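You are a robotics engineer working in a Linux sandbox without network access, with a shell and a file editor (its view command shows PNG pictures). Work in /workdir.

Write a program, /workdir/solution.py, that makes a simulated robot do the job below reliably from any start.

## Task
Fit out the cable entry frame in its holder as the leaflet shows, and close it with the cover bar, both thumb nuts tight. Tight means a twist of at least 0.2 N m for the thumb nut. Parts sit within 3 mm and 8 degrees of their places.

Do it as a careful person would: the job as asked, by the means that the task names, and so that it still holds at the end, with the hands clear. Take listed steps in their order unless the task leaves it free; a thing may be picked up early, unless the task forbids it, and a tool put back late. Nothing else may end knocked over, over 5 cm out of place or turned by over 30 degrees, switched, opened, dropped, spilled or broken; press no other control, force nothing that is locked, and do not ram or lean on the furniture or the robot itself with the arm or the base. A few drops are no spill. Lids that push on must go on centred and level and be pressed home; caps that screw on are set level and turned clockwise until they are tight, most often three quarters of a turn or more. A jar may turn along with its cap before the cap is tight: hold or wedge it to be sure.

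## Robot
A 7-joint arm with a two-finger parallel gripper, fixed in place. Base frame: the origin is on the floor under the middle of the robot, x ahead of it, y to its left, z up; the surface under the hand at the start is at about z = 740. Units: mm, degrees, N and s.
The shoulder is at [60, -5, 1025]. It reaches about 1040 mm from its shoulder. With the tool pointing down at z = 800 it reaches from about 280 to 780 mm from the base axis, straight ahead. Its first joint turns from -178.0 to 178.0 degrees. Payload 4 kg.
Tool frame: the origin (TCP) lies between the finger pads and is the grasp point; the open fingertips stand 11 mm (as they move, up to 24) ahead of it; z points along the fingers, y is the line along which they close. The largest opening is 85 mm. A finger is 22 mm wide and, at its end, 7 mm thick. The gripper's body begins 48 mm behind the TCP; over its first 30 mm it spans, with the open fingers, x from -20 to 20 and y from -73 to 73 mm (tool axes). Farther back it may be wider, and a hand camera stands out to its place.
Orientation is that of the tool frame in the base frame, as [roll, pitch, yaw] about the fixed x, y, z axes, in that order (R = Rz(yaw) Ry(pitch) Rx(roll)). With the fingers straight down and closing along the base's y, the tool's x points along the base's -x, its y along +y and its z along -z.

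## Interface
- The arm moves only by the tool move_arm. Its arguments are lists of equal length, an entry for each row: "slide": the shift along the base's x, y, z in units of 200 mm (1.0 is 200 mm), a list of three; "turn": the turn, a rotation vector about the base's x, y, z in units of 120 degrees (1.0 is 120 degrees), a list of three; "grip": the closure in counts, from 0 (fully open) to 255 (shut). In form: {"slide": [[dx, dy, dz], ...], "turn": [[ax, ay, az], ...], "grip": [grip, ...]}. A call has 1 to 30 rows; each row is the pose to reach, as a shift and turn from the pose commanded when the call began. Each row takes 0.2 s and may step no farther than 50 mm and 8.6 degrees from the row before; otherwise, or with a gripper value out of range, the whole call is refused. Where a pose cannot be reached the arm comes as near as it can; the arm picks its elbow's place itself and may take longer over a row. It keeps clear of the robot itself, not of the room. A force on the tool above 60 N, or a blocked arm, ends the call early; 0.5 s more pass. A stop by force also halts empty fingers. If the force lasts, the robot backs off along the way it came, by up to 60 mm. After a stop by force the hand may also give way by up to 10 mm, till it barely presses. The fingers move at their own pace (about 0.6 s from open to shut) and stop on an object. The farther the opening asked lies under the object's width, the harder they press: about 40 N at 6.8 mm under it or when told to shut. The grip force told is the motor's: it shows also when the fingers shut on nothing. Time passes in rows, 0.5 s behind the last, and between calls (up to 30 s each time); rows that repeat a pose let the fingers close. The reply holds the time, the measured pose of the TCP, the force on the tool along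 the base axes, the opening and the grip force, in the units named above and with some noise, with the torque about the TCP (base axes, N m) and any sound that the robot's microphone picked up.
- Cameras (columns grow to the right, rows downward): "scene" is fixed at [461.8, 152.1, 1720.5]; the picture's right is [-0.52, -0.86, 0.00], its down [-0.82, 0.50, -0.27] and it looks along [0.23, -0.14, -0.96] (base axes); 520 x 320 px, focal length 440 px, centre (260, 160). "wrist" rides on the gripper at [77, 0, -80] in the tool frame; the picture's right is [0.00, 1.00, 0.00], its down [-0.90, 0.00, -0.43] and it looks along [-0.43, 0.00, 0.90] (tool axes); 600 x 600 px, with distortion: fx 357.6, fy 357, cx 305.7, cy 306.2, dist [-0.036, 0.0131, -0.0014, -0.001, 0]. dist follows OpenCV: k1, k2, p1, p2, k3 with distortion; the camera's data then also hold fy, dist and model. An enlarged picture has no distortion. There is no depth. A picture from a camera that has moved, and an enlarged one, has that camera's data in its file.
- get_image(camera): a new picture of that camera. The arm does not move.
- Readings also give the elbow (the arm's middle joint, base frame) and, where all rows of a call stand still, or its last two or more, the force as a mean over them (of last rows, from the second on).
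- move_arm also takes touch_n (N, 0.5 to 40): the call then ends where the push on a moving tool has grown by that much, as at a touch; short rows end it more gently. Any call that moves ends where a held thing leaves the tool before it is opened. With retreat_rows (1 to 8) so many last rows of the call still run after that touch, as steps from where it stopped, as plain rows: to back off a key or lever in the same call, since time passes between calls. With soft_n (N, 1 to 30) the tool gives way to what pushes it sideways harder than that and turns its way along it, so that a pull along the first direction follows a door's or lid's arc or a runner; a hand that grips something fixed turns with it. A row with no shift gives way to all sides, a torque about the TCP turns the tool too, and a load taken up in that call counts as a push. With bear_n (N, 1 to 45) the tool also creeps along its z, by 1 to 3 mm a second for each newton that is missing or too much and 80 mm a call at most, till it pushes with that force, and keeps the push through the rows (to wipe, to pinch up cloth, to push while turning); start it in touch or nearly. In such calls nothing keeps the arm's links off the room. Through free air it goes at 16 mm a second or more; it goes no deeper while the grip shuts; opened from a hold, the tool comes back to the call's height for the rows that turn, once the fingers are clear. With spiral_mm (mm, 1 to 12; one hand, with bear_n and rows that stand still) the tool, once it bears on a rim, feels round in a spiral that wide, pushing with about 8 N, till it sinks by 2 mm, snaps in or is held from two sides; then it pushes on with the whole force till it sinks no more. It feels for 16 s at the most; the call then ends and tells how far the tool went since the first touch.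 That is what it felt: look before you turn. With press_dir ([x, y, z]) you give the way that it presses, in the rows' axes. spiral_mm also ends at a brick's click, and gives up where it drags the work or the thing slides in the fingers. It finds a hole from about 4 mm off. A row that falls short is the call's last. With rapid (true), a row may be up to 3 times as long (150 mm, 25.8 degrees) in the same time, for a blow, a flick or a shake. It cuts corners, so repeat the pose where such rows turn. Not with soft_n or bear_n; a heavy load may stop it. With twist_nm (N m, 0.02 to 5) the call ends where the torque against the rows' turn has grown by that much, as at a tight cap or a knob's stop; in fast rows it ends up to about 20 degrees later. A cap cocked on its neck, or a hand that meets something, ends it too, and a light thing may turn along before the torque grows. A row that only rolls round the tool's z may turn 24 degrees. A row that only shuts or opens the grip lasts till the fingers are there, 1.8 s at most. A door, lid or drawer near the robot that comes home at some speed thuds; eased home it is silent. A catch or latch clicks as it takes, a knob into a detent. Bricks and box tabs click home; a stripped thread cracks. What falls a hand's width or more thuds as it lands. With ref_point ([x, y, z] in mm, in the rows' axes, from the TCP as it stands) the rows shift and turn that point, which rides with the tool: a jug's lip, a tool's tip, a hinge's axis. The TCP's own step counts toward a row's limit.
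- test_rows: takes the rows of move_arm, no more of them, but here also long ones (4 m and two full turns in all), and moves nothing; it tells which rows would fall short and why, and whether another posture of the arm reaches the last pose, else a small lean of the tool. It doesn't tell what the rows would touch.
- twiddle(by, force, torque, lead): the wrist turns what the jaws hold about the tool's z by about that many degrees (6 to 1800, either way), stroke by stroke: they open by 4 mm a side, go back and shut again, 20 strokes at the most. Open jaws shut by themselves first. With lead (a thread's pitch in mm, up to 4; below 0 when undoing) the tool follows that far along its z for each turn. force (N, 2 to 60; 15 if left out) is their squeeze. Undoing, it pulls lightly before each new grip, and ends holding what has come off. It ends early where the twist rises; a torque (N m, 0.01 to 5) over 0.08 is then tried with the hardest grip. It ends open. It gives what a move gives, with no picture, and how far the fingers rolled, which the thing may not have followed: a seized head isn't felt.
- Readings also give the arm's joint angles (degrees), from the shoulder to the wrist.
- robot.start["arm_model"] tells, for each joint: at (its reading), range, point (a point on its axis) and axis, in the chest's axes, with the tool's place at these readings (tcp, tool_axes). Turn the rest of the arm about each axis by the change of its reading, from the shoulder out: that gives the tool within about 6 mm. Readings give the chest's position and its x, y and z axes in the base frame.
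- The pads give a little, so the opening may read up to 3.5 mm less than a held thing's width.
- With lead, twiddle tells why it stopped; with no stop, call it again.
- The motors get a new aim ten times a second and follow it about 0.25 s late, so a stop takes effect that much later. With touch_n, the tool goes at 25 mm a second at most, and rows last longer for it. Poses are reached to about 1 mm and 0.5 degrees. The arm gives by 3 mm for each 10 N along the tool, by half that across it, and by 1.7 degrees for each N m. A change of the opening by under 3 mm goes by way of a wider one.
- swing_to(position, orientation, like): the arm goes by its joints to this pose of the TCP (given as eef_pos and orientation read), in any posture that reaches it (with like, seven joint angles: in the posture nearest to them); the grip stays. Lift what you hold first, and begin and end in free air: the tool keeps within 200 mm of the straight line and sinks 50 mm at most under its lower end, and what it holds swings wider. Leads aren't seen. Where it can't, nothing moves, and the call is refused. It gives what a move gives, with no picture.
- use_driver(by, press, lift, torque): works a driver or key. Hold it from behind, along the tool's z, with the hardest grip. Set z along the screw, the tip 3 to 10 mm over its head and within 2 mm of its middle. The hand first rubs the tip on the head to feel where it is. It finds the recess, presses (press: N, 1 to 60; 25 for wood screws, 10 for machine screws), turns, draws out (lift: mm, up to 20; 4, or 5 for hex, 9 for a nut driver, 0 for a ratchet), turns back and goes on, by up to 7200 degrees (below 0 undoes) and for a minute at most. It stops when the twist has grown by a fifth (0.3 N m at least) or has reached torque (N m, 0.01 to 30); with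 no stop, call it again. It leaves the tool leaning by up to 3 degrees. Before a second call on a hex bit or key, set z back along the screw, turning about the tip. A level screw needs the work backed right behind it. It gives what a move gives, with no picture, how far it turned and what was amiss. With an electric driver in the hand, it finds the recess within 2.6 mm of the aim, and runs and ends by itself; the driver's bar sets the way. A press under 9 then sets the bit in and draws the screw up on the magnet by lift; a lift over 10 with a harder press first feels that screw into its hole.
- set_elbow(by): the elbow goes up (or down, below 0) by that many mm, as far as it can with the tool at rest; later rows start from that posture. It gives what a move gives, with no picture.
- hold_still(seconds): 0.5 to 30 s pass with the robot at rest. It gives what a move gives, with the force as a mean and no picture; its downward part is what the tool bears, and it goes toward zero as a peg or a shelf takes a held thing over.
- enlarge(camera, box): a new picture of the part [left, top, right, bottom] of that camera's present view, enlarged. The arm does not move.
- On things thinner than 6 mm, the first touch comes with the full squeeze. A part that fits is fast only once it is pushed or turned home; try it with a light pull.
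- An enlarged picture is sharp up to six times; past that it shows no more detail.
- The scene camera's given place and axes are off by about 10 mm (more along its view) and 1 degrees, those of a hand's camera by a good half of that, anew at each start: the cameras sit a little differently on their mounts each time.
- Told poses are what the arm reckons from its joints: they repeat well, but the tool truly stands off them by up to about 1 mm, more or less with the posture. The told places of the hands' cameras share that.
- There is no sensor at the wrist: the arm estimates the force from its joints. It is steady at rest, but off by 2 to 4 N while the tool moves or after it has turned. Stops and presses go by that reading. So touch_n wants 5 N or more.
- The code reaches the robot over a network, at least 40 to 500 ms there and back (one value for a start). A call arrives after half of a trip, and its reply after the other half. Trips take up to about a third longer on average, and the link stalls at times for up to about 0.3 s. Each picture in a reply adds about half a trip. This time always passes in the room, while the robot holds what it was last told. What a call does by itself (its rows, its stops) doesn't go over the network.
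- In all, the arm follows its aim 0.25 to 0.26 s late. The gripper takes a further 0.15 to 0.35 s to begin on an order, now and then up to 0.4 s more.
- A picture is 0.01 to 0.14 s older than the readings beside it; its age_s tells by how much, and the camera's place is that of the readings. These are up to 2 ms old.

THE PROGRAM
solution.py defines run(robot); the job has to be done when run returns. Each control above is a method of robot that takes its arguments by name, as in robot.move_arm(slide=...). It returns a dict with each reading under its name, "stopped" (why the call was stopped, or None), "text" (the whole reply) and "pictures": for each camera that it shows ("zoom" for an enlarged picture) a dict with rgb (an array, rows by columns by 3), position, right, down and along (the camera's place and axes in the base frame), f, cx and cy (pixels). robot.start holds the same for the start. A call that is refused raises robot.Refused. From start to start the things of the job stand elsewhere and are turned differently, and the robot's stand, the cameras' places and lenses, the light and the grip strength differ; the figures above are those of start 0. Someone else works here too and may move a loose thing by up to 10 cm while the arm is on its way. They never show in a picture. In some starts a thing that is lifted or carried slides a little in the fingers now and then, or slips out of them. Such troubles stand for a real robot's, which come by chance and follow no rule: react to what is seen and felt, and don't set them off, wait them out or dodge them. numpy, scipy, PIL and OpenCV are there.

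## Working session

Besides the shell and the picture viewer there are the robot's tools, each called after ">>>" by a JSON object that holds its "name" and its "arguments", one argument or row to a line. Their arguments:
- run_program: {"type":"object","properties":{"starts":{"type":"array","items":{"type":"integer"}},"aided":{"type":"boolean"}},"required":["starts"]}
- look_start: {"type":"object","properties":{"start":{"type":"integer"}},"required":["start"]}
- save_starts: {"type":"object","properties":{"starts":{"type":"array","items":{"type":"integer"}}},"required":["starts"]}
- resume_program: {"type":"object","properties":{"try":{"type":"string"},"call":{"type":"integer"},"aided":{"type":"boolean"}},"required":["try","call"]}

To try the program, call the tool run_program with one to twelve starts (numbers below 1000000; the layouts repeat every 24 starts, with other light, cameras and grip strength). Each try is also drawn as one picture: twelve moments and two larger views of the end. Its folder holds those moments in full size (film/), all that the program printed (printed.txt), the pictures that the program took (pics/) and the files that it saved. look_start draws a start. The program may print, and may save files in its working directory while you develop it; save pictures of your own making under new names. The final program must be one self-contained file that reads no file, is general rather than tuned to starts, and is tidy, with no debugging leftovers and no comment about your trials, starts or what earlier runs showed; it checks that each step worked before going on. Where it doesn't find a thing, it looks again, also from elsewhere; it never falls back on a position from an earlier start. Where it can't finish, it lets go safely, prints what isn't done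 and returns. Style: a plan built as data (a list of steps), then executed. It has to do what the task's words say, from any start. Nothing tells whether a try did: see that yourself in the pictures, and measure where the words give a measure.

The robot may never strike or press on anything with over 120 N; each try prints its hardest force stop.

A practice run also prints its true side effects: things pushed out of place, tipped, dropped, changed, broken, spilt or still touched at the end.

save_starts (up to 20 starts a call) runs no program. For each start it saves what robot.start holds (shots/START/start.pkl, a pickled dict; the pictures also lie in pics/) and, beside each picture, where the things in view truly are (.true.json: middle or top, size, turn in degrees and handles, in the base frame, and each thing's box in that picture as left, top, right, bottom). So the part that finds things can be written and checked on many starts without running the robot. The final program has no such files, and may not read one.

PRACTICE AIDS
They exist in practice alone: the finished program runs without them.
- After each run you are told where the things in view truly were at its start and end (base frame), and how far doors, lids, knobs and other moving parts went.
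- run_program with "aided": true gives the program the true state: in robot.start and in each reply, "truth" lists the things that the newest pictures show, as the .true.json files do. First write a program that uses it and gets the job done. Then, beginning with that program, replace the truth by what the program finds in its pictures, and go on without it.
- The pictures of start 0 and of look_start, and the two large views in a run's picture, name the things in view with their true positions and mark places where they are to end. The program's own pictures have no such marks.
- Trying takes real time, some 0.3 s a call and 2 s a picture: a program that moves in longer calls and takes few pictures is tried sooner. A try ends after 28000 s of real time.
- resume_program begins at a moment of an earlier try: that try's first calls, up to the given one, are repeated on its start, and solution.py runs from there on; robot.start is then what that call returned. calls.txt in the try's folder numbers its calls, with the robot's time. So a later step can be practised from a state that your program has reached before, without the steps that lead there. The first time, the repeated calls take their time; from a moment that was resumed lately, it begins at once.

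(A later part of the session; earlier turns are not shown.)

View /workdir/pics/m1.png

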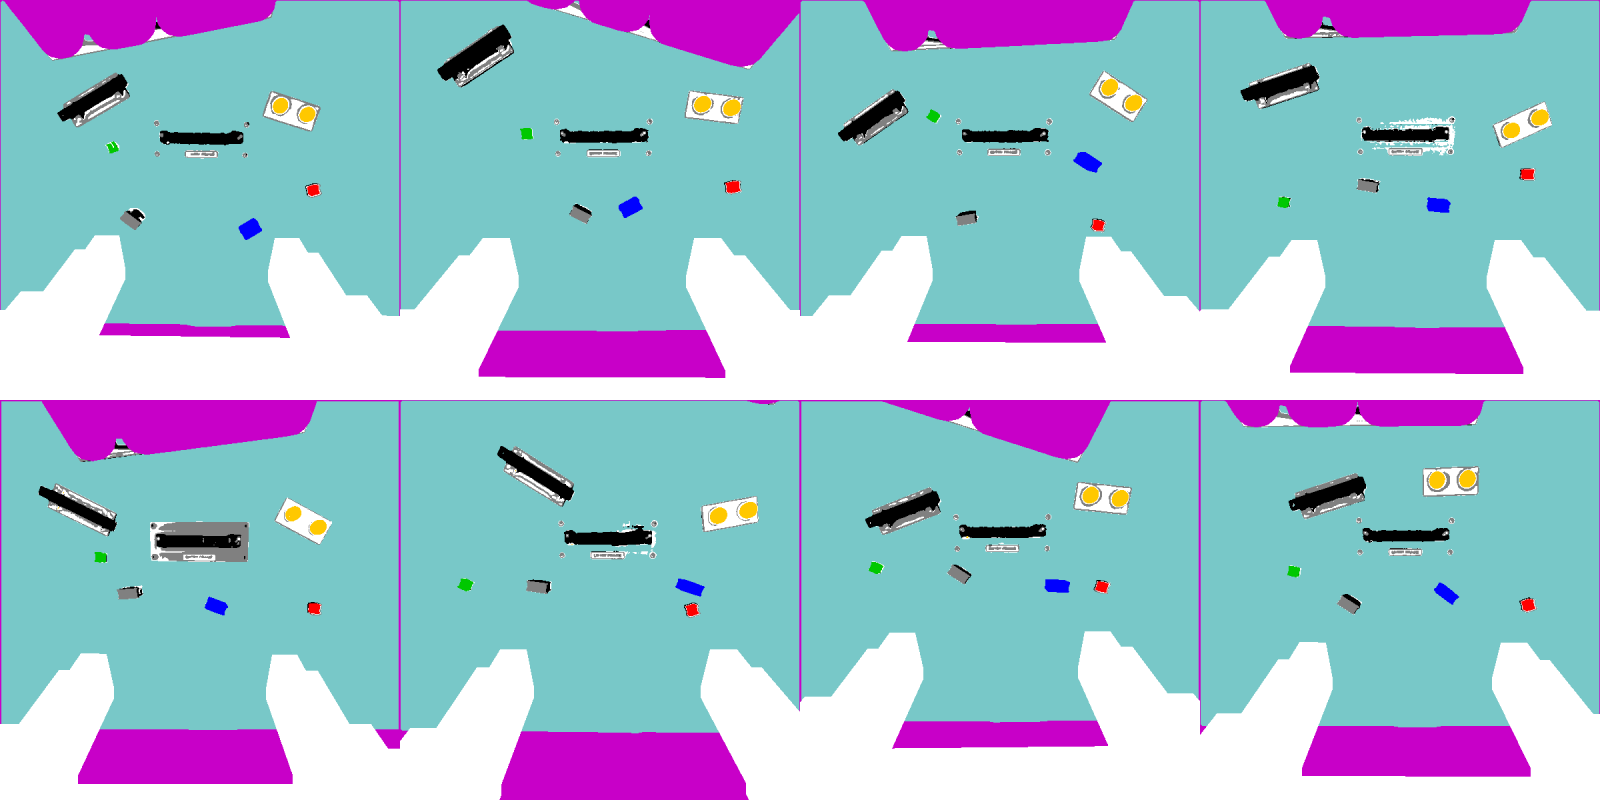

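```bash
cd /workdir && ls -la . src dev && cat src/a_model.py
```

```text
.:
total 48
drwxr-xr-x  8 agent agent 4096 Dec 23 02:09 .
drwxr-xr-x 22 root  root  4096 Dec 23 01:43 ..
-rw-r--r--  1 agent agent 2364 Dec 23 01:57 base.py
drwxr-xr-x  2 agent agent 4096 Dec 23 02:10 dev
-rw-r--r--  1 agent agent  559 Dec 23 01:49 mont.py
drwxr-xr-x  2 agent agent 4096 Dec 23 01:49 pics
drwxr-xr-x 20 agent agent 4096 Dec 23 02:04 runs
drwxr-xr-x 26 agent agent 4096 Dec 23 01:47 shots
-rw-r--r--  1 agent agent 3354 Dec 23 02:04 solution.py
drwxr-xr-x  2 agent agent 4096 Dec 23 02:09 src
drwxr-xr-x  3 agent agent 4096 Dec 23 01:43 start0
-rw-r--r--  1 agent agent 1067 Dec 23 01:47 survey.py

dev:
total 37024
drwxr-xr-x 2 agent agent    4096 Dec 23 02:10 .
drwxr-xr-x 8 agent agent    4096 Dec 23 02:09 ..
-rw-r--r-- 1 agent agent 1056811 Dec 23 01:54 bar0.png
-rw-r--r-- 1 agent agent 1024019 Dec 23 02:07 blue0.png
-rw-r--r-- 1 agent agent  930469 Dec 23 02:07 blue1.png
-rw-r--r-- 1 agent agent  933775 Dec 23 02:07 blue2.png
-rw-r--r-- 1 agent agent    3084 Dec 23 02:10 cal.pkl
-rw-r--r-- 1 agent agent    4627 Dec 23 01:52 ef.py
-rw-r--r-- 1 agent agent 1177053 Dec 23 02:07 g20_0.png
-rw-r--r-- 1 agent agent 1169500 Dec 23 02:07 g32_0.png
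-rw-r--r-- 1 agent agent 1153707 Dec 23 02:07 g45_0.png
-rw-r--r-- 1 agent agent 1122296 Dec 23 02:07 g65_0.png
-rw-r--r-- 1 agent agent 1118842 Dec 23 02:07 g85_0.png
-rw-r--r-- 1 agent agent    1198 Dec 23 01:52 geo1.py
-rw-r--r-- 1 agent agent    1988 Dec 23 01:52 geo2.py
-rw-r--r-- 1 agent agent     706 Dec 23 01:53 geo3.py
-rw-r--r-- 1 agent agent    2638 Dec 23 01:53 geo4.py
-rw-r--r-- 1 agent agent    2486 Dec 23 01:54 geo5.py
-rw-r--r-- 1 agent agent    1413 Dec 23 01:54 geo6.py
-rw-r--r-- 1 agent agent    2659 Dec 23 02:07 geo7.py
-rw-r--r-- 1 agent agent    1603 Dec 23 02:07 geo8.py
-rw-r--r-- 1 agent agent 1047152 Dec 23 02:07 green0.png
-rw-r--r-- 1 agent agent  885759 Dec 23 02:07 green1.png
-rw-r--r-- 1 agent agent  856605 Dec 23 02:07 green2.png
-rw-r--r-- 1 agent agent 1007007 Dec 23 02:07 grey0.png
-rw-r--r-- 1 agent agent  926609 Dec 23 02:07 grey1.png
-rw-r--r-- 1 agent agent  875473 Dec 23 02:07 grey2.png
-rw-r--r-- 1 agent agent    1095 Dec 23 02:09 lib.py
-rw-r--r-- 1 agent agent     440 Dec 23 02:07 m0.pkl
-rw-r--r-- 1 agent agent 1220674 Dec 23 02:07 n1_in0.png
-rw-r--r-- 1 agent agent 1006091 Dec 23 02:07 n1_pre0.png
-rw-r--r-- 1 agent agent 1219724 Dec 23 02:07 n1_t30.png
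-rw-r--r-- 1 agent agent  961173 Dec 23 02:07 n2_pre0.png
-rw-r--r-- 1 agent agent 1162053 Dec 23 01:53 o0.png
-rw-r--r-- 1 agent agent 1035656 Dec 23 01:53 o1.png
-rw-r--r-- 1 agent agent 1094444 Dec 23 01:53 o10.png
-rw-r--r-- 1 agent agent 1080445 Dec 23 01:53 o11.png
-rw-r--r-- 1 agent agent 1174755 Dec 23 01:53 o12.png
-rw-r--r-- 1 agent agent 1046337 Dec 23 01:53 o13.png
-rw-r--r-- 1 agent agent 1156462 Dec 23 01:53 o2.png
-rw-r--r-- 1 agent agent 1133792 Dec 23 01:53 o3.png
-rw-r--r-- 1 agent agent 1100328 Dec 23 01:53 o4.png
-rw-r--r-- 1 agent agent 1157090 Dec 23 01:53 o5.png
-rw-r--r-- 1 agent agent 1100828 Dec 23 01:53 o6.png
-rw-r--r-- 1 agent agent  991624 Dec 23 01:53 o7.png
-rw-r--r-- 1 agent agent  978573 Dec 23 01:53 o8.png
-rw-r--r-- 1 agent agent 1135711 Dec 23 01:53 o9.png
-rw-r--r-- 1 agent agent    2362 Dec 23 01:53 poses.pkl
-rw-r--r-- 1 agent agent    1882 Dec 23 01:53 poses2.pkl
-rw-r--r-- 1 agent agent 1000090 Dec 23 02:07 red0.png
-rw-r--r-- 1 agent agent  881959 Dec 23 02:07 red1.png
-rw-r--r-- 1 agent agent  842719 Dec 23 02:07 red2.png
-rw-r--r-- 1 agent agent    1513 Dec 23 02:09 t1.py

src:
total 36
drwxr-xr-x 2 agent agent  4096 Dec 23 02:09 .
drwxr-xr-x 8 agent agent  4096 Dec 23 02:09 ..
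-rw-r--r-- 1 agent agent 11736 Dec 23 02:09 a_model.py
-rw-r--r-- 1 agent agent 13131 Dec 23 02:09 b_vision.py
"""Fits out a cable entry frame: four grommets, the cover bar and two thumb nuts.

Things are found by their colour in the hand camera and measured by laying their
edges over enlarged pictures. Each part is measured again in the fingers before
it goes in, and in its seat afterwards. Units: mm, degrees, N and N m.
"""
from dataclasses import dataclass
from functools import cached_property
from itertools import product

import cv2
import numpy as np
from numpy.linalg import inv, norm
from scipy.spatial.transform import Rotation


# ---------------------------------------------------------------- geometry

X, Y, Z = np.eye(3)
DOWN = np.diag([-1.0, 1.0, -1.0])  # the tool's axes: fingers down, heading 0
SIDES = (-1, 1)


def rot(vector):
    return Rotation.from_rotvec(vector, degrees=True).as_matrix()


def rotvec(axes):
    return Rotation.from_matrix(axes).as_rotvec(degrees=True)


def pose(at=(0, 0, 0), axes=np.eye(3)):
    result = np.eye(4)
    result[:3, :3], result[:3, 3] = axes, at
    return result


def apply(where, points):
    return np.asarray(points, float) @ where[:3, :3].T + where[:3, 3]


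def moved(where, shift=(0, 0, 0), turn=(0, 0, 0)):
    """The pose shifted, and turned about its own origin."""
    return pose(where[:3, 3] + shift, rot(turn) @ where[:3, :3])


def unit(vector):
    return vector / np.maximum(norm(vector, axis=-1, keepdims=True), 1e-9)


def angle(a, b):
    return np.degrees(np.arccos(np.clip(unit(a) @ unit(b), -1, 1)))


def turn_onto(a, b):
    return unit(np.cross(a, b)) * angle(a, b)


def bearing(vector):
    return np.degrees(np.arctan2(vector[1], vector[0]))


def wrapped(degrees, about=0.0, period=360.0):
    return about + (degrees - about + period / 2) % period - period / 2


def span(extent, step):
    count = int(extent / step)
    return np.arange(-count, count + 1) * float(step)


def lattice(xs, ys, zs):
    return np.array(list(product(xs, ys, zs)), float)


# ---------------------------------------------------------------- shapes

class Shape:
    """Points along a thing's edges, and the solids that may hide such points."""

    def __init__(self, spacing):
        self.spacing = spacing
        self.points, self.tangents = np.empty((0, 3)), np.empty((0, 3))
        self.weights = np.empty(0)
        self.boxes, self.drums = [], []

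    def _add(self, points, tangents, weight):
        self.points = np.vstack([self.points, points])
        self.tangents = np.vstack([self.tangents, np.broadcast_to(tangents, points.shape)])
        self.weights = np.r_[self.weights, np.broadcast_to(weight, len(points))]

    def line(self, start, end, weight=1.0):
        along = np.subtract(end, start, dtype=float)
        count = max(1, int(norm(along) / self.spacing))
        shares = np.arange(1, count + 1)[:, None] / (count + 1)
        self._add(start + shares * along, unit(along), weight)

    def loop(self, corners, weight=1.0):
        for start, end in zip(corners, corners[1:] + corners[:1]):
            self.line(start, end, weight)

    def rectangle(self, xs, ys, z, weight=1.0):
        self.loop([(xs[i], ys[j], z) for i, j in ((0, 0), (1, 0), (1, 1), (0, 1))], weight)

    def ring(self, centre, radius, plane=(X, Y), weight=1.0):
        count = max(10, int(2 * np.pi * radius / self.spacing))
        a = np.linspace(0, 2 * np.pi, count, endpoint=False)[:, None]
        u, v = plane
        self._add(centre + radius * (np.cos(a) * u + np.sin(a) * v),
                  np.cos(a) * v - np.sin(a) * u, weight)

    def solid(self, xs, ys, zs):
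        self.boxes.append(np.sort(np.array([xs, ys, zs], float)).T)

    def block(self, xs, ys, zs):
        self.solid(xs, ys, zs)
        for z in zs:
            self.rectangle(xs, ys, z)
        for x, y in product(xs, ys):
            self.line((x, y, zs[0]), (x, y, zs[1]))

    def drum(self, x, radius, zs):
        self.drums.append((x, radius, *zs))

    @cached_property
    def hulls(self):
        """All solids as boxes."""
        return self.boxes + [np.array([(x - r, -r, low), (x + r, r, high)])
                             for x, r, low, high in self.drums]

    @cached_property
    def filling(self):
        """Points well inside the first solid."""
        low, high = self.hulls[0]
        shares = np.linspace(0.2, 0.8, 6)
        return low + lattice(shares, shares, shares) * (high - low)

    def hides(self, points, eye, slack=0.12):
        """Which points lie behind this shape, seen from the eye."""
        rays = eye - points
        rays[np.abs(rays) < 1e-9] = 1e-9
        hidden = np.zeros(len(points), bool)
        for low, high in self.boxes:
            a, b = (low + slack - points) / rays, (high - slack - points) / rays
            hidden |= np.minimum(a, b).max(1).clip(min=0) < np.maximum(a, b).min(1).clip(max=1)
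        for x, radius, low, high in self.drums:
            a, b = ((z - points[:, 2]) / rays[:, 2] for z in (low + slack, high - slack))
            enter, leave = np.minimum(a, b).clip(min=0), np.maximum(a, b).clip(max=1)
            flat, way = points[:, :2] - (x, 0), rays[:, :2]
            nearest = (-(flat * way).sum(1) / (way * way).sum(1)).clip(enter, leave)
            hidden |= (enter < leave) & (norm(flat + nearest[:, None] * way, axis=1) < radius - slack)
        return hidden

    def outline(self, eye):
        """The edges that show from the eye: points, tangents and weights."""
        edges = Shape(self.spacing)
        edges._add(self.points, self.tangents, self.weights)
        for (x, radius, low, high), side in product(self.drums, SIDES):
            flat = eye[:2] - (x, 0)
            a = np.arctan2(flat[1], flat[0]) + side * np.arccos(radius / max(norm(flat), radius))
            foot = np.array([x + radius * np.cos(a), radius * np.sin(a), low])
            edges.line(foot, foot + (high - low) * Z)
        keep = ~self.hides(edges.points, eye)
        return edges.points[keep], edges.tangents[keep], edges.weights[keep]

    def distance(self, points):
        """How far the nearest of the points is from the solids; below 0 inside."""
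        return min(np.maximum(low - points, points - high).max(1).min() for low, high in self.hulls)


# The frame's origin is on the table under its middle; x points away from the post marked A.
FLOOR, RIM, STUD_TOP, STUD_X = 23.9, 65.9, 92.3, 66.15
BAR_HEIGHT, NUT_HEIGHT = 10.8, 15.0


def frame_shape():
    shape = Shape(2.5)
    for half_x, half_y, top in ((99.6, 39.35, 6.5), (81.55, 19.75, 19.4)):  # the holder
        shape.solid((-half_x, half_x), (-half_y, half_y), (0, top))
        shape.rectangle((-half_x, half_x), (-half_y, half_y), top, weight=0.15)
    shape.rectangle((-32.15, 32.15), (-35.6, -24.5), 8.3)  # its label
    for i, j in product(SIDES, SIDES):  # its screws
        shape.ring((90.4 * i, 30.1 * j, 8.6), 4.2, weight=0.5)
    faces = (-9.8, 9.8)
    shape.solid((-74, 74), faces, (8, FLOOR))
    for y in faces:
        shape.line((-62, y, FLOOR), (53.4, y, FLOOR), weight=0.5)
    for xs in ((-74, -62), (53.4, 74)):  # the posts
        shape.solid(xs, faces, (8, RIM))
        shape.rectangle(xs, faces, RIM)
        for x, y in product(xs, faces):
            shape.line((x, y, FLOOR), (x, y, RIM))
    for xs in ((-63, -58.35), (-20.15, -12.6), (4.45, 12), (50.1, 54.4)):  # the tongues
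        shape.solid(xs, (-6.6, 6.6), (8, RIM))
        for x, y in product(xs, (-6.6, 6.6)):
            shape.line((x, y, FLOOR), (x, y, RIM - 5))
    for side in SIDES:  # the studs
        shape.drum(side * STUD_X, 3, (RIM, STUD_TOP - 2))
        shape.ring((side * STUD_X, 0, STUD_TOP), 2, weight=0.5)
    return shape


def grommet_shape(size, holes=()):
    """A block with rounded edges and two flanges down either side; holes are (x, z, radius)."""
    shape = Shape(size / 35)
    half, body = size / 2, size / 2 - 2.5
    shape.solid((-body, body), (-9.55, 9.55), (0.45 - half, half - 0.45))
    for i, j in product(SIDES, SIDES):
        z = j * (half - 0.45)
        shape.line((i * body, -6.5, z), (i * body, 6.5, z), weight=0.4)
        shape.line((1 - body, i * 9.55, z), (body - 1, i * 9.55, z), weight=0.4)
        shape.solid((i * (body - 0.5), i * half), (j * 6.85, j * 10.05), (-half, half))
        profile = [(6.85, half - 1.6), (8, half), (10.05, half)]
        profile += [(y, -z) for y, z in reversed(profile)]
        shape.loop([(i * half, j * y, z) for y, z in profile])
        for y, z in profile[1:5]:
            shape.line((i * body, j * y, z), (i * half, j * y, z))
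    for (x, z, radius), side in product(holes, SIDES):
        shape.ring((x, side * 9.9, z), radius, plane=(X, Z))
    return shape


def bar_shape():
    shape = Shape(1.5)
    shape.block((-74, 74), (-9.85, 9.85), (-BAR_HEIGHT / 2, BAR_HEIGHT / 2))
    for i, j in product(SIDES, SIDES):
        shape.ring((i * STUD_X, 0, j * BAR_HEIGHT / 2), 3.65, weight=2)
    return shape


def nut_shape():
    shape = Shape(0.6)
    for radius, zs in ((13.05, (-1.5, 7.5)), (7, (-7.5, -1.5))):  # head and collar
        shape.drum(0, radius, zs)
        for z in zs:
            shape.ring((0, 0, z), radius)
    for side in SIDES:
        shape.ring((0, 0, side * 7.5), 3.3, weight=2)
    return shape


def fingertip(opening):
    """How far the fingertips stand ahead of the TCP."""
    return np.sqrt(57.15 ** 2 - (opening / 2 - 5.6) ** 2) - 32.65


def pads_shape(opening):
    """The bright sides of the finger pads, which face the camera."""
    shape = Shape(0.8)
    front, back = fingertip(opening) - 3.1, fingertip(opening) - 37.65
    for side in SIDES:
        inner, outer = side * (opening / 2 + 1.8), side * (opening / 2 + 6.92)
        shape.loop([(11, inner, front), (11, outer, front), (11, outer, back), (11, inner, back)])
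    return shape


def gripper_shape(opening):
    shape = Shape(8)
    tip, inner = fingertip(opening), opening / 2 + 0.3
    for side in SIDES:
        for half_x, thickness, zs in ((11, 7, (tip - 38, tip)), (8, 14, (tip - 42, tip - 8)),
                                      (14, 17, (-50, tip - 39)), (14, 36, (-50, tip - 47))):
            shape.block((-half_x, half_x), (side * inner, side * (inner + thickness)), zs)
    shape.block((-20, 20), (-64, 64), (-80, -48))
    shape.block((-38, 38), (-45, 45), (-150, -78))
    return shape


@dataclass(frozen=True, eq=False)
class Part:
    """A kind of loose part. Its origin is its middle; it goes in with its z up."""
    name: str
    colour: str
    shape: Shape
    size: tuple
    grip_depth: float  # how far the fingertips reach past its middle
    mouth: float       # the height at which its guides begin
    caught: float      # how far it must be down its guides before it is let go
    round: bool = False

    @property
    def radius(self):
        return norm(self.shape.points, axis=1).max()

    @property
    def rests(self):
        """The ways in which it can lie on a level surface."""
        turns = (0 * X, 90 * X, 180 * X if self.round else 90 * Y)
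        return [rot(turn) for turn in turns if np.abs(rot(turn)[2]) @ self.size < 60]


FRAME = frame_shape()
GREY = Part("large grey grommet", "grey", grommet_shape(42, [(0, 0, 8)]), (42, 20, 42), 11, RIM, 25)
BLUE = Part("large blue grommet", "blue",
            grommet_shape(42, [(8.5 * i, 8.5 * j, 4) for i, j in product(SIDES, SIDES)]),
            (42, 20, 42), 11, RIM, 25)
GREEN = Part("small green grommet", "green", grommet_shape(21, [(0, 0, 4.5)]), (21, 20, 21), 7, RIM, 25)
RED = Part("small red grommet", "red", grommet_shape(21), (21, 20, 21), 7, RIM, 12)
BAR = Part("cover bar", "black", bar_shape(), (148, 20, BAR_HEIGHT), 8, STUD_TOP, 15)
NUT = Part("thumb nut", "brass", nut_shape(), (26, 26, NUT_HEIGHT), 5.5, STUD_TOP, 5, round=True)
```

```bash
cd /workdir && cat src/b_vision.py
```

```text
# ---------------------------------------------------------------- pictures

class Picture:
    """A picture without distortion from the hand's camera."""

    def __init__(self, data, tool, mount, opening):
        self.rgb = np.asarray(data["rgb"], np.float32)
        self.smooth = cv2.GaussianBlur(self.rgb, (0, 0), 1.0)
        self.f, self.centre = data["f"], np.array([data["cx"], data["cy"]])
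        self.tool, self.camera = tool, tool @ mount
        self.eye = self.camera[:3, 3]
        self.gripper = (gripper_shape(opening), tool)

    def project(self, points, camera=None):
        local = apply(inv(self.camera if camera is None else camera), points)
        return local[..., :2] / local[..., 2:].clip(min=1) * self.f + self.centre

    def at_height(self, pixel, z):
        ray = self.camera[:3, :3] @ np.r_[(pixel - self.centre) / self.f, 1]
        return self.eye + ray * (z - self.eye[2]) / ray[2]

    def scale(self, point):
        """Pixels to the mm at that point."""
        return self.f / max(apply(inv(self.camera), point)[2], 30)

    def contains(self, pixels, margin=0):
        return ((pixels >= margin) & (pixels < np.array(self.rgb.shape[1::-1]) - 1 - margin)).all(-1)

    def look_up(self, layer, points):
        """The layer's values where the points appear; zero outside the picture."""
        pixels = self.project(points)
        inside = self.contains(pixels)
        index = np.rint(pixels * inside[..., None]).astype(int)
        return layer[index[..., 1], index[..., 0]] * inside

    def shows(self, points, blockers):
        keep = self.contains(self.project(points), margin=4)
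        for shape, where in blockers:
            keep &= ~shape.hides(apply(inv(where), points), apply(inv(where), self.eye))
        return keep

    def outline(self, shape, where, blockers):
        """The edge points that should show, with their normals in the picture and their weights."""
        local, tangents, weights = shape.outline(apply(inv(where), self.eye))
        points = apply(where, local)
        along = self.project(apply(where, local + 0.1 * tangents)) - self.project(points)
        foreshortening = (norm(along, axis=1) / (0.1 * self.scale(where[:3, 3]))).clip(max=1)
        normals = unit(along)[:, ::-1] * (-1, 1)
        keep = self.shows(points, blockers)
        return local[keep], normals[keep], (weights * foreshortening)[keep]

    @cached_property
    def faintest(self):
        """The least slope of colour that counts as an edge and not as grain."""
        return max(1.8, 2.5 * np.median(norm(np.diff(self.smooth[::4], axis=1), axis=2)))

    def edges_near(self, pixels, normals, reach):
        """How far along each normal the likeliest edge lies, and how clear it is, from 0 to 1."""
        steps = span(reach + 1.5, 0.5)
        profile = 0
        for aside in span(2, 1):
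            at = (pixels + aside * normals[:, ::-1] * (-1, 1))[:, None] + steps[:, None] * normals[:, None]
            profile = profile + cv2.remap(self.smooth, at.astype(np.float32), None, cv2.INTER_LINEAR,
                                          borderMode=cv2.BORDER_REPLICATE) / 5
        slope = norm(profile[:, 2:] - profile[:, :-2], axis=2)
        before, here, after = slope[:, :-2], slope[:, 1:-1], slope[:, 2:]
        steps = steps[2:-2]
        peaks = (here > before) & (here >= after) & (here > self.faintest)
        best = (peaks * np.sqrt(here) * np.exp(-1.4 * (steps / reach) ** 2)).argmax(1)
        before, here, after, found = (a[np.arange(len(best)), best] for a in (before, here, after, peaks))
        fraction = 0.25 * (before - after) / np.minimum(before - 2 * here + after, -1e-6)
        return (steps[best] + fraction) * found, (here / (3 * self.faintest)).clip(max=1) * found

    def edge_field(self, blur):
        """Edges as complex numbers: twice the normal's direction, and a length of up to 1."""
        soft = cv2.GaussianBlur(self.rgb, (0, 0), blur) * 2.5 * blur
        slope = np.gradient(soft, axis=1) + 1j * np.gradient(soft, axis=0)
        strength = np.sqrt((np.abs(slope) ** 2).sum(2)) + 1e-6
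        return (slope ** 2).sum(2) / (strength * (strength + 25))


def colour_masks(picture, white, table):
    """Masks by colour name, given how white and the table look in this light."""
    rgb = cv2.GaussianBlur(picture.rgb, (0, 0), 0.8) / white + 1e-3
    hue, saturation, value = cv2.split(cv2.cvtColor(rgb.astype(np.float32), cv2.COLOR_RGB2HSV))
    tint, neutral, table_tint = unit(rgb), unit(np.ones(3)), unit(table / white)
    off_table, off_neutral = norm(tint - table_tint, axis=2), norm(tint - neutral, axis=2)
    bare = (off_table < 0.17) & (off_table < off_neutral)
    value /= np.median(value[bare] if bare.mean() > 0.03 else value)
    lit = value > 0.12
    return {
        "table": bare & (value > 0.35),
        "red": lit & (saturation > 0.45) & (np.abs(wrapped(hue)) < 18),
        "brass": lit & (saturation > 0.3) & (hue > 22) & (hue < 85),
        "green": lit & (saturation > 0.45) & (hue > 90) & (hue < 142),
        "blue": lit & (saturation > 0.45) & (hue > 205) & (hue < 250),
        "grey": (off_neutral < 0.07) & ~bare & (value > 0.28) & (value < 1.15),
        "black": (value < 0.25) | ((value < 0.65) & (off_neutral < 0.1) & ~bare),
    }


# ---------------------------------------------------------------- fitting shapes to pictures

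@dataclass
class Fit:
    """A shape's pose, and the edges of the picture that bear it out."""
    picture: Picture
    where: np.ndarray
    support: float = 0.0  # the share of the expected edges that were found
    points: np.ndarray = None
    pixels: np.ndarray = None
    normals: np.ndarray = None
    weights: np.ndarray = None

    def misses(self, where, camera=None):
        """How far each found edge lies from that of the shape at this pose, in mm."""
        pixels = self.picture.project(apply(where, self.points), camera)
        return ((pixels - self.pixels) * self.normals).sum(1) / self.picture.scale(self.where[:3, 3])


def solve(misses, weights, values, spread, tolerance, rounds=4):
    """Robust least squares over values that are expected within the spread of zero."""
    prior = np.diag(np.asarray(spread, float) ** -2)
    for _ in range(rounds):
        miss = misses(values)
        slopes = np.array([misses(values + step) - miss for step in 0.01 * np.eye(len(values))]) / 0.01
        weighted = slopes * weights / (tolerance ** 2 + miss ** 2)
        values = values - np.linalg.solve(weighted @ slopes.T + prior, weighted @ miss + prior @ values)
    return values


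def refine(picture, shape, guess, blockers, spread, axes=np.eye(3), reach=2.0):
    """Lays the shape on the picture's edges. The spread is the guess's along and about the axes."""
    def place(values):
        return moved(guess, axes @ values[:3], axes @ values[3:])

    scale = picture.scale(guess[:3, 3])
    near = max(0.4, 1.2 / scale)
    values = np.zeros(6)
    for width in np.geomspace(max(reach, 2 * near), 2 * near, 4):
        where = place(values)
        points, normals, weights = picture.outline(shape, where, blockers)
        if len(points) < 15:
            return Fit(picture, guess)
        pixels = picture.project(apply(where, points))
        offsets, clearness = picture.edges_near(pixels, normals, width * scale)
        fit = Fit(picture, where, 0.0, points, pixels + offsets[:, None] * normals, normals,
                  120 * weights * clearness / weights.sum())
        values = solve(lambda v: fit.misses(place(v)), fit.weights, values, spread, width / 3)
    fit.where = place(values)
    fit.support = np.average((clearness > 0) & (np.abs(fit.misses(fit.where)) < near), weights=weights)
    return fit


def match(picture, shape, guesses, shifts, step, blockers, spread, axes=np.eye(3), keep=3):
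    """Tries each guess at each shift, refines the likeliest and gives the best fit."""
    field = picture.edge_field(max(1.0, 0.45 * step * picture.scale(guesses[0][:3, 3])))
    ranked = []
    for guess in guesses:
        points, normals, weights = picture.outline(shape, guess, blockers)
        if len(points) < 15:
            continue
        some = slice(None, None, max(1, len(points) // 120))
        edges = picture.look_up(field, apply(guess, points[some]) + shifts[:, None])
        agreement = (edges * (normals[some] @ (1, -1j)) ** 2).real
        scores = np.average(agreement, axis=1, weights=weights[some])
        for _ in range(2):
            best = scores.argmax()
            ranked.append((scores[best], moved(guess, shifts[best])))
            scores[norm(shifts - shifts[best], axis=1) < 2.5 * step] = -1
    ranked.sort(key=lambda entry: -entry[0])
    fits = [refine(picture, shape, guess, blockers, spread, axes, 1.5 * step) for _, guess in ranked[:keep]]
    return max(fits, key=lambda fit: fit.support, default=Fit(picture, guesses[0]))


def calibrate(mount, pad_fits, frame_fits):
    """The camera's pose on the tool and the level frame's pose that suit all fits together."""
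    seen = frame_fits[-1].where
    frame = pose(seen[:3, 3], rot(bearing(seen[:3, 0]) * Z))

    def unpack(values):
        return moved(mount, values[:3], values[3:6]), moved(frame, values[6:9], values[9] * Z)

    def misses(values):
        camera, where = unpack(values)
        return np.concatenate([fit.misses(np.eye(4), camera) for fit in pad_fits]
                              + [fit.misses(where, fit.picture.tool @ camera) for fit in frame_fits])

    weights = np.concatenate([3 * fit.weights for fit in pad_fits] + [fit.weights for fit in frame_fits])
    values = np.zeros(10)
    for tolerance in (5, 1, 0.3):
        values = solve(misses, weights, values, [8] * 3 + [1] * 3 + [20] * 4, tolerance)
    return unpack(values)


class Survey:
    """A picture taken straight down from high up, sorted into table, parts and larger things."""

    def __init__(self, picture, table_z, white):
        self.picture, self.table_z = picture, table_z
        self.scale = picture.f / (picture.eye[2] - table_z)
        self.in_sight = ~self.silhouette(*picture.gripper, margin=8)
        self.table_colour = np.median(picture.rgb[self.in_sight], axis=0)
        masks = colour_masks(picture, white, self.table_colour)
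        self.large = self._wider_than(~masks["table"], 95) & self.in_sight
        self.masks = {name: mask & self.in_sight & ~self.large for name, mask in masks.items()}
        self.depth_in_large = self._depth(self.large)
        self.free_around = self._depth(cv2.medianBlur(np.uint8(self.masks["table"]), 5))

    def _depth(self, mask):
        return cv2.distanceTransform(np.uint8(mask), cv2.DIST_L2, 5) / self.scale

    def _wider_than(self, mask, width):
        """The parts of the mask that are so wide, if it goes on beyond the picture."""
        rim = int(width * self.scale)
        closed = cv2.morphologyEx(np.uint8(mask), cv2.MORPH_CLOSE, np.ones((3, 3)))
        cores = self._depth(np.pad(closed, rim, constant_values=1)) > width / 2
        return (self._depth(~cores) <= width / 2 + 2)[rim:-rim, rim:-rim]

    def silhouette(self, shape, where, margin=2):
        mask = np.zeros(self.picture.rgb.shape[:2], np.uint8)
        for box in shape.hulls:
            corners = apply(where, lattice(*box.T))
            if apply(inv(self.picture.camera), corners)[:, 2].min() > 10:
                cv2.fillConvexPoly(mask, cv2.convexHull(np.int32(self.picture.project(corners))), 1)
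        return cv2.dilate(mask, np.ones((2 * margin + 1,) * 2)) > 0

    def blobs(self, colour, size, known=()):
        """The middles of the patches that might be a thing of this size, the likeliest first."""
        mask = self.masks[colour].copy()
        for shape, where in known:
            mask &= ~self.silhouette(shape, where)
        mask = cv2.morphologyEx(np.uint8(mask), cv2.MORPH_CLOSE, np.ones((3, 3)))
        mask = cv2.morphologyEx(mask, cv2.MORPH_OPEN, np.ones((5, 5)))
        found = []
        for contour in cv2.findContours(mask, cv2.RETR_EXTERNAL, cv2.CHAIN_APPROX_SIMPLE)[0]:
            middle, sides, _ = cv2.minAreaRect(contour)
            ratios = (np.sort(sides) + 1) / self.scale / 1.15 / np.sort(size[:2])
            oddness = np.abs(np.log(ratios)).sum() + 1 - cv2.contourArea(contour) / max(np.prod(sides), 1)
            if oddness < 2:
                found.append((oddness, middle))
        return [np.array(middle) for _, middle in sorted(found)]

    def value_at(self, layer, points, height=0):
        return self.picture.look_up(layer, points * (1, 1, 0) + (self.table_z + height) * Z)

    def overlap(self, points, loose):
        """How deep the points reach into the leaning leaflet or the loose parts."""
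        heights = (2 * self.value_at(self.depth_in_large, points)).clip(max=270)
        for part in loose:
            mask, height = self.masks[part.colour], part.size[2]
            under = self.value_at(mask, points) & self.value_at(mask, points, height)
            heights = np.maximum(heights, height * under)
        return ((self.table_z + heights + 8 - points[:, 2]) * (heights > 0)).max(initial=0)
```

```bash
cd /workdir && cat dev/lib.py dev/t1.py base.py solution.py; ls runs; ls shots | head -30
```

```text
import pickle,glob,time,sys
exec(''.join(open(f).read() for f in sorted(glob.glob('/workdir/src/[a-e]_*.py'))))
np.set_printoptions(precision=2,suppress=True,linewidth=170)
def draw(fit,shape,bl=(),size=400):
    p=fit.picture;im=cv2.resize(np.uint8(p.rgb[...,::-1]),(size,size),interpolation=cv2.INTER_AREA)
    P,_,_=p.outline(shape,fit.where,bl)
    for u in p.project(apply(fit.where,P)):cv2.circle(im,tuple(np.int32(np.rint(((u+.5)*size/600-.5)*8))),6,(255,0,255),-1,cv2.LINE_AA,3)
    cv2.putText(im,'%.2f'%fit.support,(3,14),0,.5,(0,0,255),1)
    return im
def sheet(ims,n,f='/workdir/pics/m1.png'):
    ims=list(ims)
    while len(ims)%n:ims.append(ims[0]*0)
    cv2.imwrite(f,np.vstack([np.hstack(ims[i:i+n]) for i in range(0,len(ims),n)]))
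def told(d): return pose(d['position'],Rotation.from_matrix(np.c_[d['right'],d['down'],d['along']]).as_matrix())
M0=pose([77,0,-81],rot(-25.47*Y)@rot(90*Z))
def loadp(f,mount):
    d=pickle.load(open(f,'rb'));p=Picture(d,pose(d['p'],told(d)[:3,:3]@M0[:3,:3].T),mount,d['w']);p.d=d;return p
PARTS={p.name:p for p in(GREY,BLUE,GREEN,RED,BAR,NUT)}
exec(open('lib.py').read())
out={};ims=[]
for s in (24,25,26,27,29,30,33,35):
    D=f'../runs/009_start{s}/';t=time.time()
    p=loadp(D+'top.pkl',M0);pads=pads_shape(p.d['w'])
    f=match(p,pads,[p.tool],lattice(span(16,1.5),span(16,1.5),span(20,2)),1.5,[],[5]*3+[.6]*3)
    M=inv(f.where)@p.camera
    fits=[];F=pose([692,46,742],rot(-91*Z))
    for i in range(4):
        q=loadp(D+f'c{i}.pkl',M)
        fits.append(match(q,FRAME,[F],lattice(span(12,2),span(12,2),span(9,3)),2,[q.gripper],[5]*3+[2]*3));F=fits[-1].where
    M2,F=calibrate(M,[f],fits)
    print(s,round(f.support,2),M[:3,3],np.array([g.support for g in fits]),M2[:3,3],rotvec(M2[:3,:3]@M0[:3,:3].T),F[:3,3],round(bearing(F[:3,0]),2),round(time.time()-t,1))
    print('    ',np.array([np.median(np.abs(g.misses(F,g.picture.tool@M2))) for g in fits]),np.median(np.abs(f.misses(np.eye(4),M2))).round(3))
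    q=fits[2].picture;lab=q.project(apply(fits[2].where,lattice(span(30,1),-30+span(4.5,1.5),[8.3]))).astype(int)
    c=q.smooth[lab[:,1],lab[:,0]];white=np.percentile(c,70,axis=0)
    out[s]=(M2,F,white)
    sv=Survey(loadp(D+'top.pkl',M2),F[2,3],white);print('    ',white,sv.table_colour)
    im=np.zeros((600,600,3),np.uint8)+255
    for k,c in dict(table=(200,200,120),grey=(128,128,128),black=(0,0,0),red=(0,0,255),green=(0,200,0),blue=(255,0,0),brass=(0,200,255)).items():im[sv.masks[k]]=c
    im[sv.large]=(200,0,200);ims.append(cv2.resize(im,(400,400),interpolation=cv2.INTER_AREA))
sheet(ims,4);pickle.dump(out,open('cal.pkl','wb'))
import numpy as np, cv2, pickle
from scipy.spatial.transform import Rotation as Rot
np.set_printoptions(precision=2,suppress=True,linewidth=150)
DOWN = np.array([[-1.,0,0],[0,1,0],[0,0,-1]])
def down(yaw=0, lean=0):
    return Rot.from_euler('z',yaw,degrees=True).as_matrix() @ Rot.from_euler('y',-lean,degrees=True).as_matrix() @ DOWN
class Arm:
    def __init__(s, robot, grip=0):
        s.r=robot; s.last=robot.start; s.grip=grip; s.cp=s.p; s.cR=s.R
    @property
    def p(s): return np.array(s.last['eef_pos'],float)
    @property
    def R(s): return Rot.from_euler('xyz',s.last['orientation'],degrees=True).as_matrix()
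    def go(s,p=None,R=None,grip=None,step=40,hold=0,**kw):
        p=s.cp if p is None else np.array(p,float); R=s.cR if R is None else R
        if grip is not None: s.grip=grip
        d=p-s.cp; rv=Rot.from_matrix(R@s.cR.T).as_rotvec(degrees=True)
        n=int(max(1,np.ceil(np.linalg.norm(d)/step),np.ceil(np.linalg.norm(rv)/8)))
        f=[(i+1)/n for i in range(n)]+[1]*hold
        s.last=s.r.move_arm(slide=[(d*k/200).tolist() for k in f],turn=[(rv*k/120).tolist() for k in f],grip=[s.grip]*len(f),**kw)
        s.err=np.r_[s.p-p,Rot.from_matrix(s.R@R.T).as_rotvec(degrees=True)]
        s.cp,s.cR=p,R
        if s.last['stopped'] or 'bear_n' in kw or 'out of reach' in s.last['text']: s.cp,s.cR=s.p,s.R
        return s.last
    def snap(s,name,box=None):
        if box is None:
            r=s.r.get_image(camera='wrist'); pic=r['pictures']['wrist']
        else:
            r=s.r.enlarge(camera='wrist',box=box); pic=r['pictures']['zoom']
        pic=dict(pic); 
        s.last=s.r.hold_still(seconds=0.5)
        pic['p']=s.p; pic['R']=s.R; pic['w']=s.last['grip_width']; pic['truth']=r.get('truth'); pic['q']=s.last['joint angles']
        pickle.dump(pic,open(name+'.pkl','wb')); cv2.imwrite(name+'.png',pic['rgb'][...,::-1])
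        return r
    def say(s,t):
        r=s.last
        ex=[l for l in r['text'].split('\n') if l.split(':')[0] not in ('time','eef_pos','orientation','ft_force','torque','grip_width','gripper_force','joint angles','elbow','chest position','chest axes',"joints allow a turn about the tool's z of")]
        print(t,r['time'],r['eef_pos'],r['orientation'],'F',r['ft_force'],'T',r['torque'],'w',r['grip_width'],r['gripper_force'],[e[:30] if e.startswith('stopped in row') else e for e in ex])
import numpy as np, cv2, pickle
from scipy.spatial.transform import Rotation as Rot
np.set_printoptions(precision=2,suppress=True,linewidth=150)
DOWN = np.array([[-1.,0,0],[0,1,0],[0,0,-1]])
def down(yaw=0, lean=0):
    return Rot.from_euler('z',yaw,degrees=True).as_matrix() @ Rot.from_euler('y',-lean,degrees=True).as_matrix() @ DOWN
class Arm:
    def __init__(s, robot, grip=0):
        s.r=robot; s.last=robot.start; s.grip=grip; s.cp=s.p; s.cR=s.R
    @property
    def p(s): return np.array(s.last['eef_pos'],float)
    @property
    def R(s): return Rot.from_euler('xyz',s.last['orientation'],degrees=True).as_matrix()
    def go(s,p=None,R=None,grip=None,step=40,hold=0,**kw):
        p=s.cp if p is None else np.array(p,float); R=s.cR if R is None else R
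        if grip is not None: s.grip=grip
        d=p-s.cp; rv=Rot.from_matrix(R@s.cR.T).as_rotvec(degrees=True)
        n=int(max(1,np.ceil(np.linalg.norm(d)/step),np.ceil(np.linalg.norm(rv)/8)))
        f=[(i+1)/n for i in range(n)]+[1]*hold
        s.last=s.r.move_arm(slide=[(d*k/200).tolist() for k in f],turn=[(rv*k/120).tolist() for k in f],grip=[s.grip]*len(f),**kw)
        s.err=np.r_[s.p-p,Rot.from_matrix(s.R@R.T).as_rotvec(degrees=True)]
        s.cp,s.cR=p,R
        if s.last['stopped'] or 'bear_n' in kw or 'out of reach' in s.last['text']: s.cp,s.cR=s.p,s.R
        return s.last
    def snap(s,name,box=None):
        if box is None:
            r=s.r.get_image(camera='wrist'); pic=r['pictures']['wrist']
        else:
            r=s.r.enlarge(camera='wrist',box=box); pic=r['pictures']['zoom']
        pic=dict(pic); 
        s.last=s.r.hold_still(seconds=0.5)
        pic['p']=s.p; pic['R']=s.R; pic['w']=s.last['grip_width']; pic['truth']=r.get('truth'); pic['q']=s.last['joint angles']
        pickle.dump(pic,open(name+'.pkl','wb')); cv2.imwrite(name+'.png',pic['rgb'][...,::-1])
        return r
    def say(s,t):
        r=s.last
        ex=[l for l in r['text'].split('\n') if l.split(':')[0] not in ('time','eef_pos','orientation','ft_force','torque','grip_width','gripper_force','joint angles','elbow','chest position','chest axes',"joints allow a turn about the tool's z of")]
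        print(t,r['time'],r['eef_pos'],r['orientation'],'F',r['ft_force'],'T',r['torque'],'w',r['grip_width'],r['gripper_force'],[e[:30] if e.startswith('stopped in row') else e for e in ex])
def run(robot):
    a=Arm(robot)
    a.go([560,50,1100],down(-90,0))
    a.go([600,50,1130],down(-180,-14),hold=2)
    r=a.snap('top',[0,0,600,600]); T=r['truth']
    C=np.array([690,50,785.])
    for i,(yaw,lean,dist) in enumerate([(-180,-25,230),(-135,10,220),(-30,20,220),(-90,0,200)]):
        R=down(yaw,lean)
        d=R@np.array([-np.sin(np.radians(19)),0,np.cos(np.radians(19))])
        p=C-d*dist-R@np.array([77,0,-80])
        p[2]=max(p[2],880)
        a.go(p,R,hold=2)
        a.snap(f'c{i}',[55,40,555,540])
    for i,t in enumerate(T):
        if not any(k in t['name'] for k in('grommet','cover','thumb')): continue
        c=np.array(t['centre']); R=down(t['yaw']); v=c-[60,0,0]; v[2]=0; r=np.linalg.norm(v)
        l=np.degrees(np.arcsin(max(0,r-690)/350))
        R=Rot.from_rotvec(np.cross(v/r,[0,0,1])*l,degrees=True).as_matrix()@R
        a.go(c-R[:,2]*125,R,grip=150,hold=2)
        a.snap(f'p{i}',[205,170,405,370] if 'cover' not in t['name'] else [115,70,495,450])
002_start1
004_start0
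005_start0
006_start0
007_start0
008_start0
009_start24
009_start25
009_start26
009_start27
009_start28
009_start29
009_start30
009_start31
009_start32
009_start33
009_start34
009_start35
0
1
10
11
12
13
14
15
16
17
18
19
2
20
21
22
23
3
4
5
6
7
8
9
```

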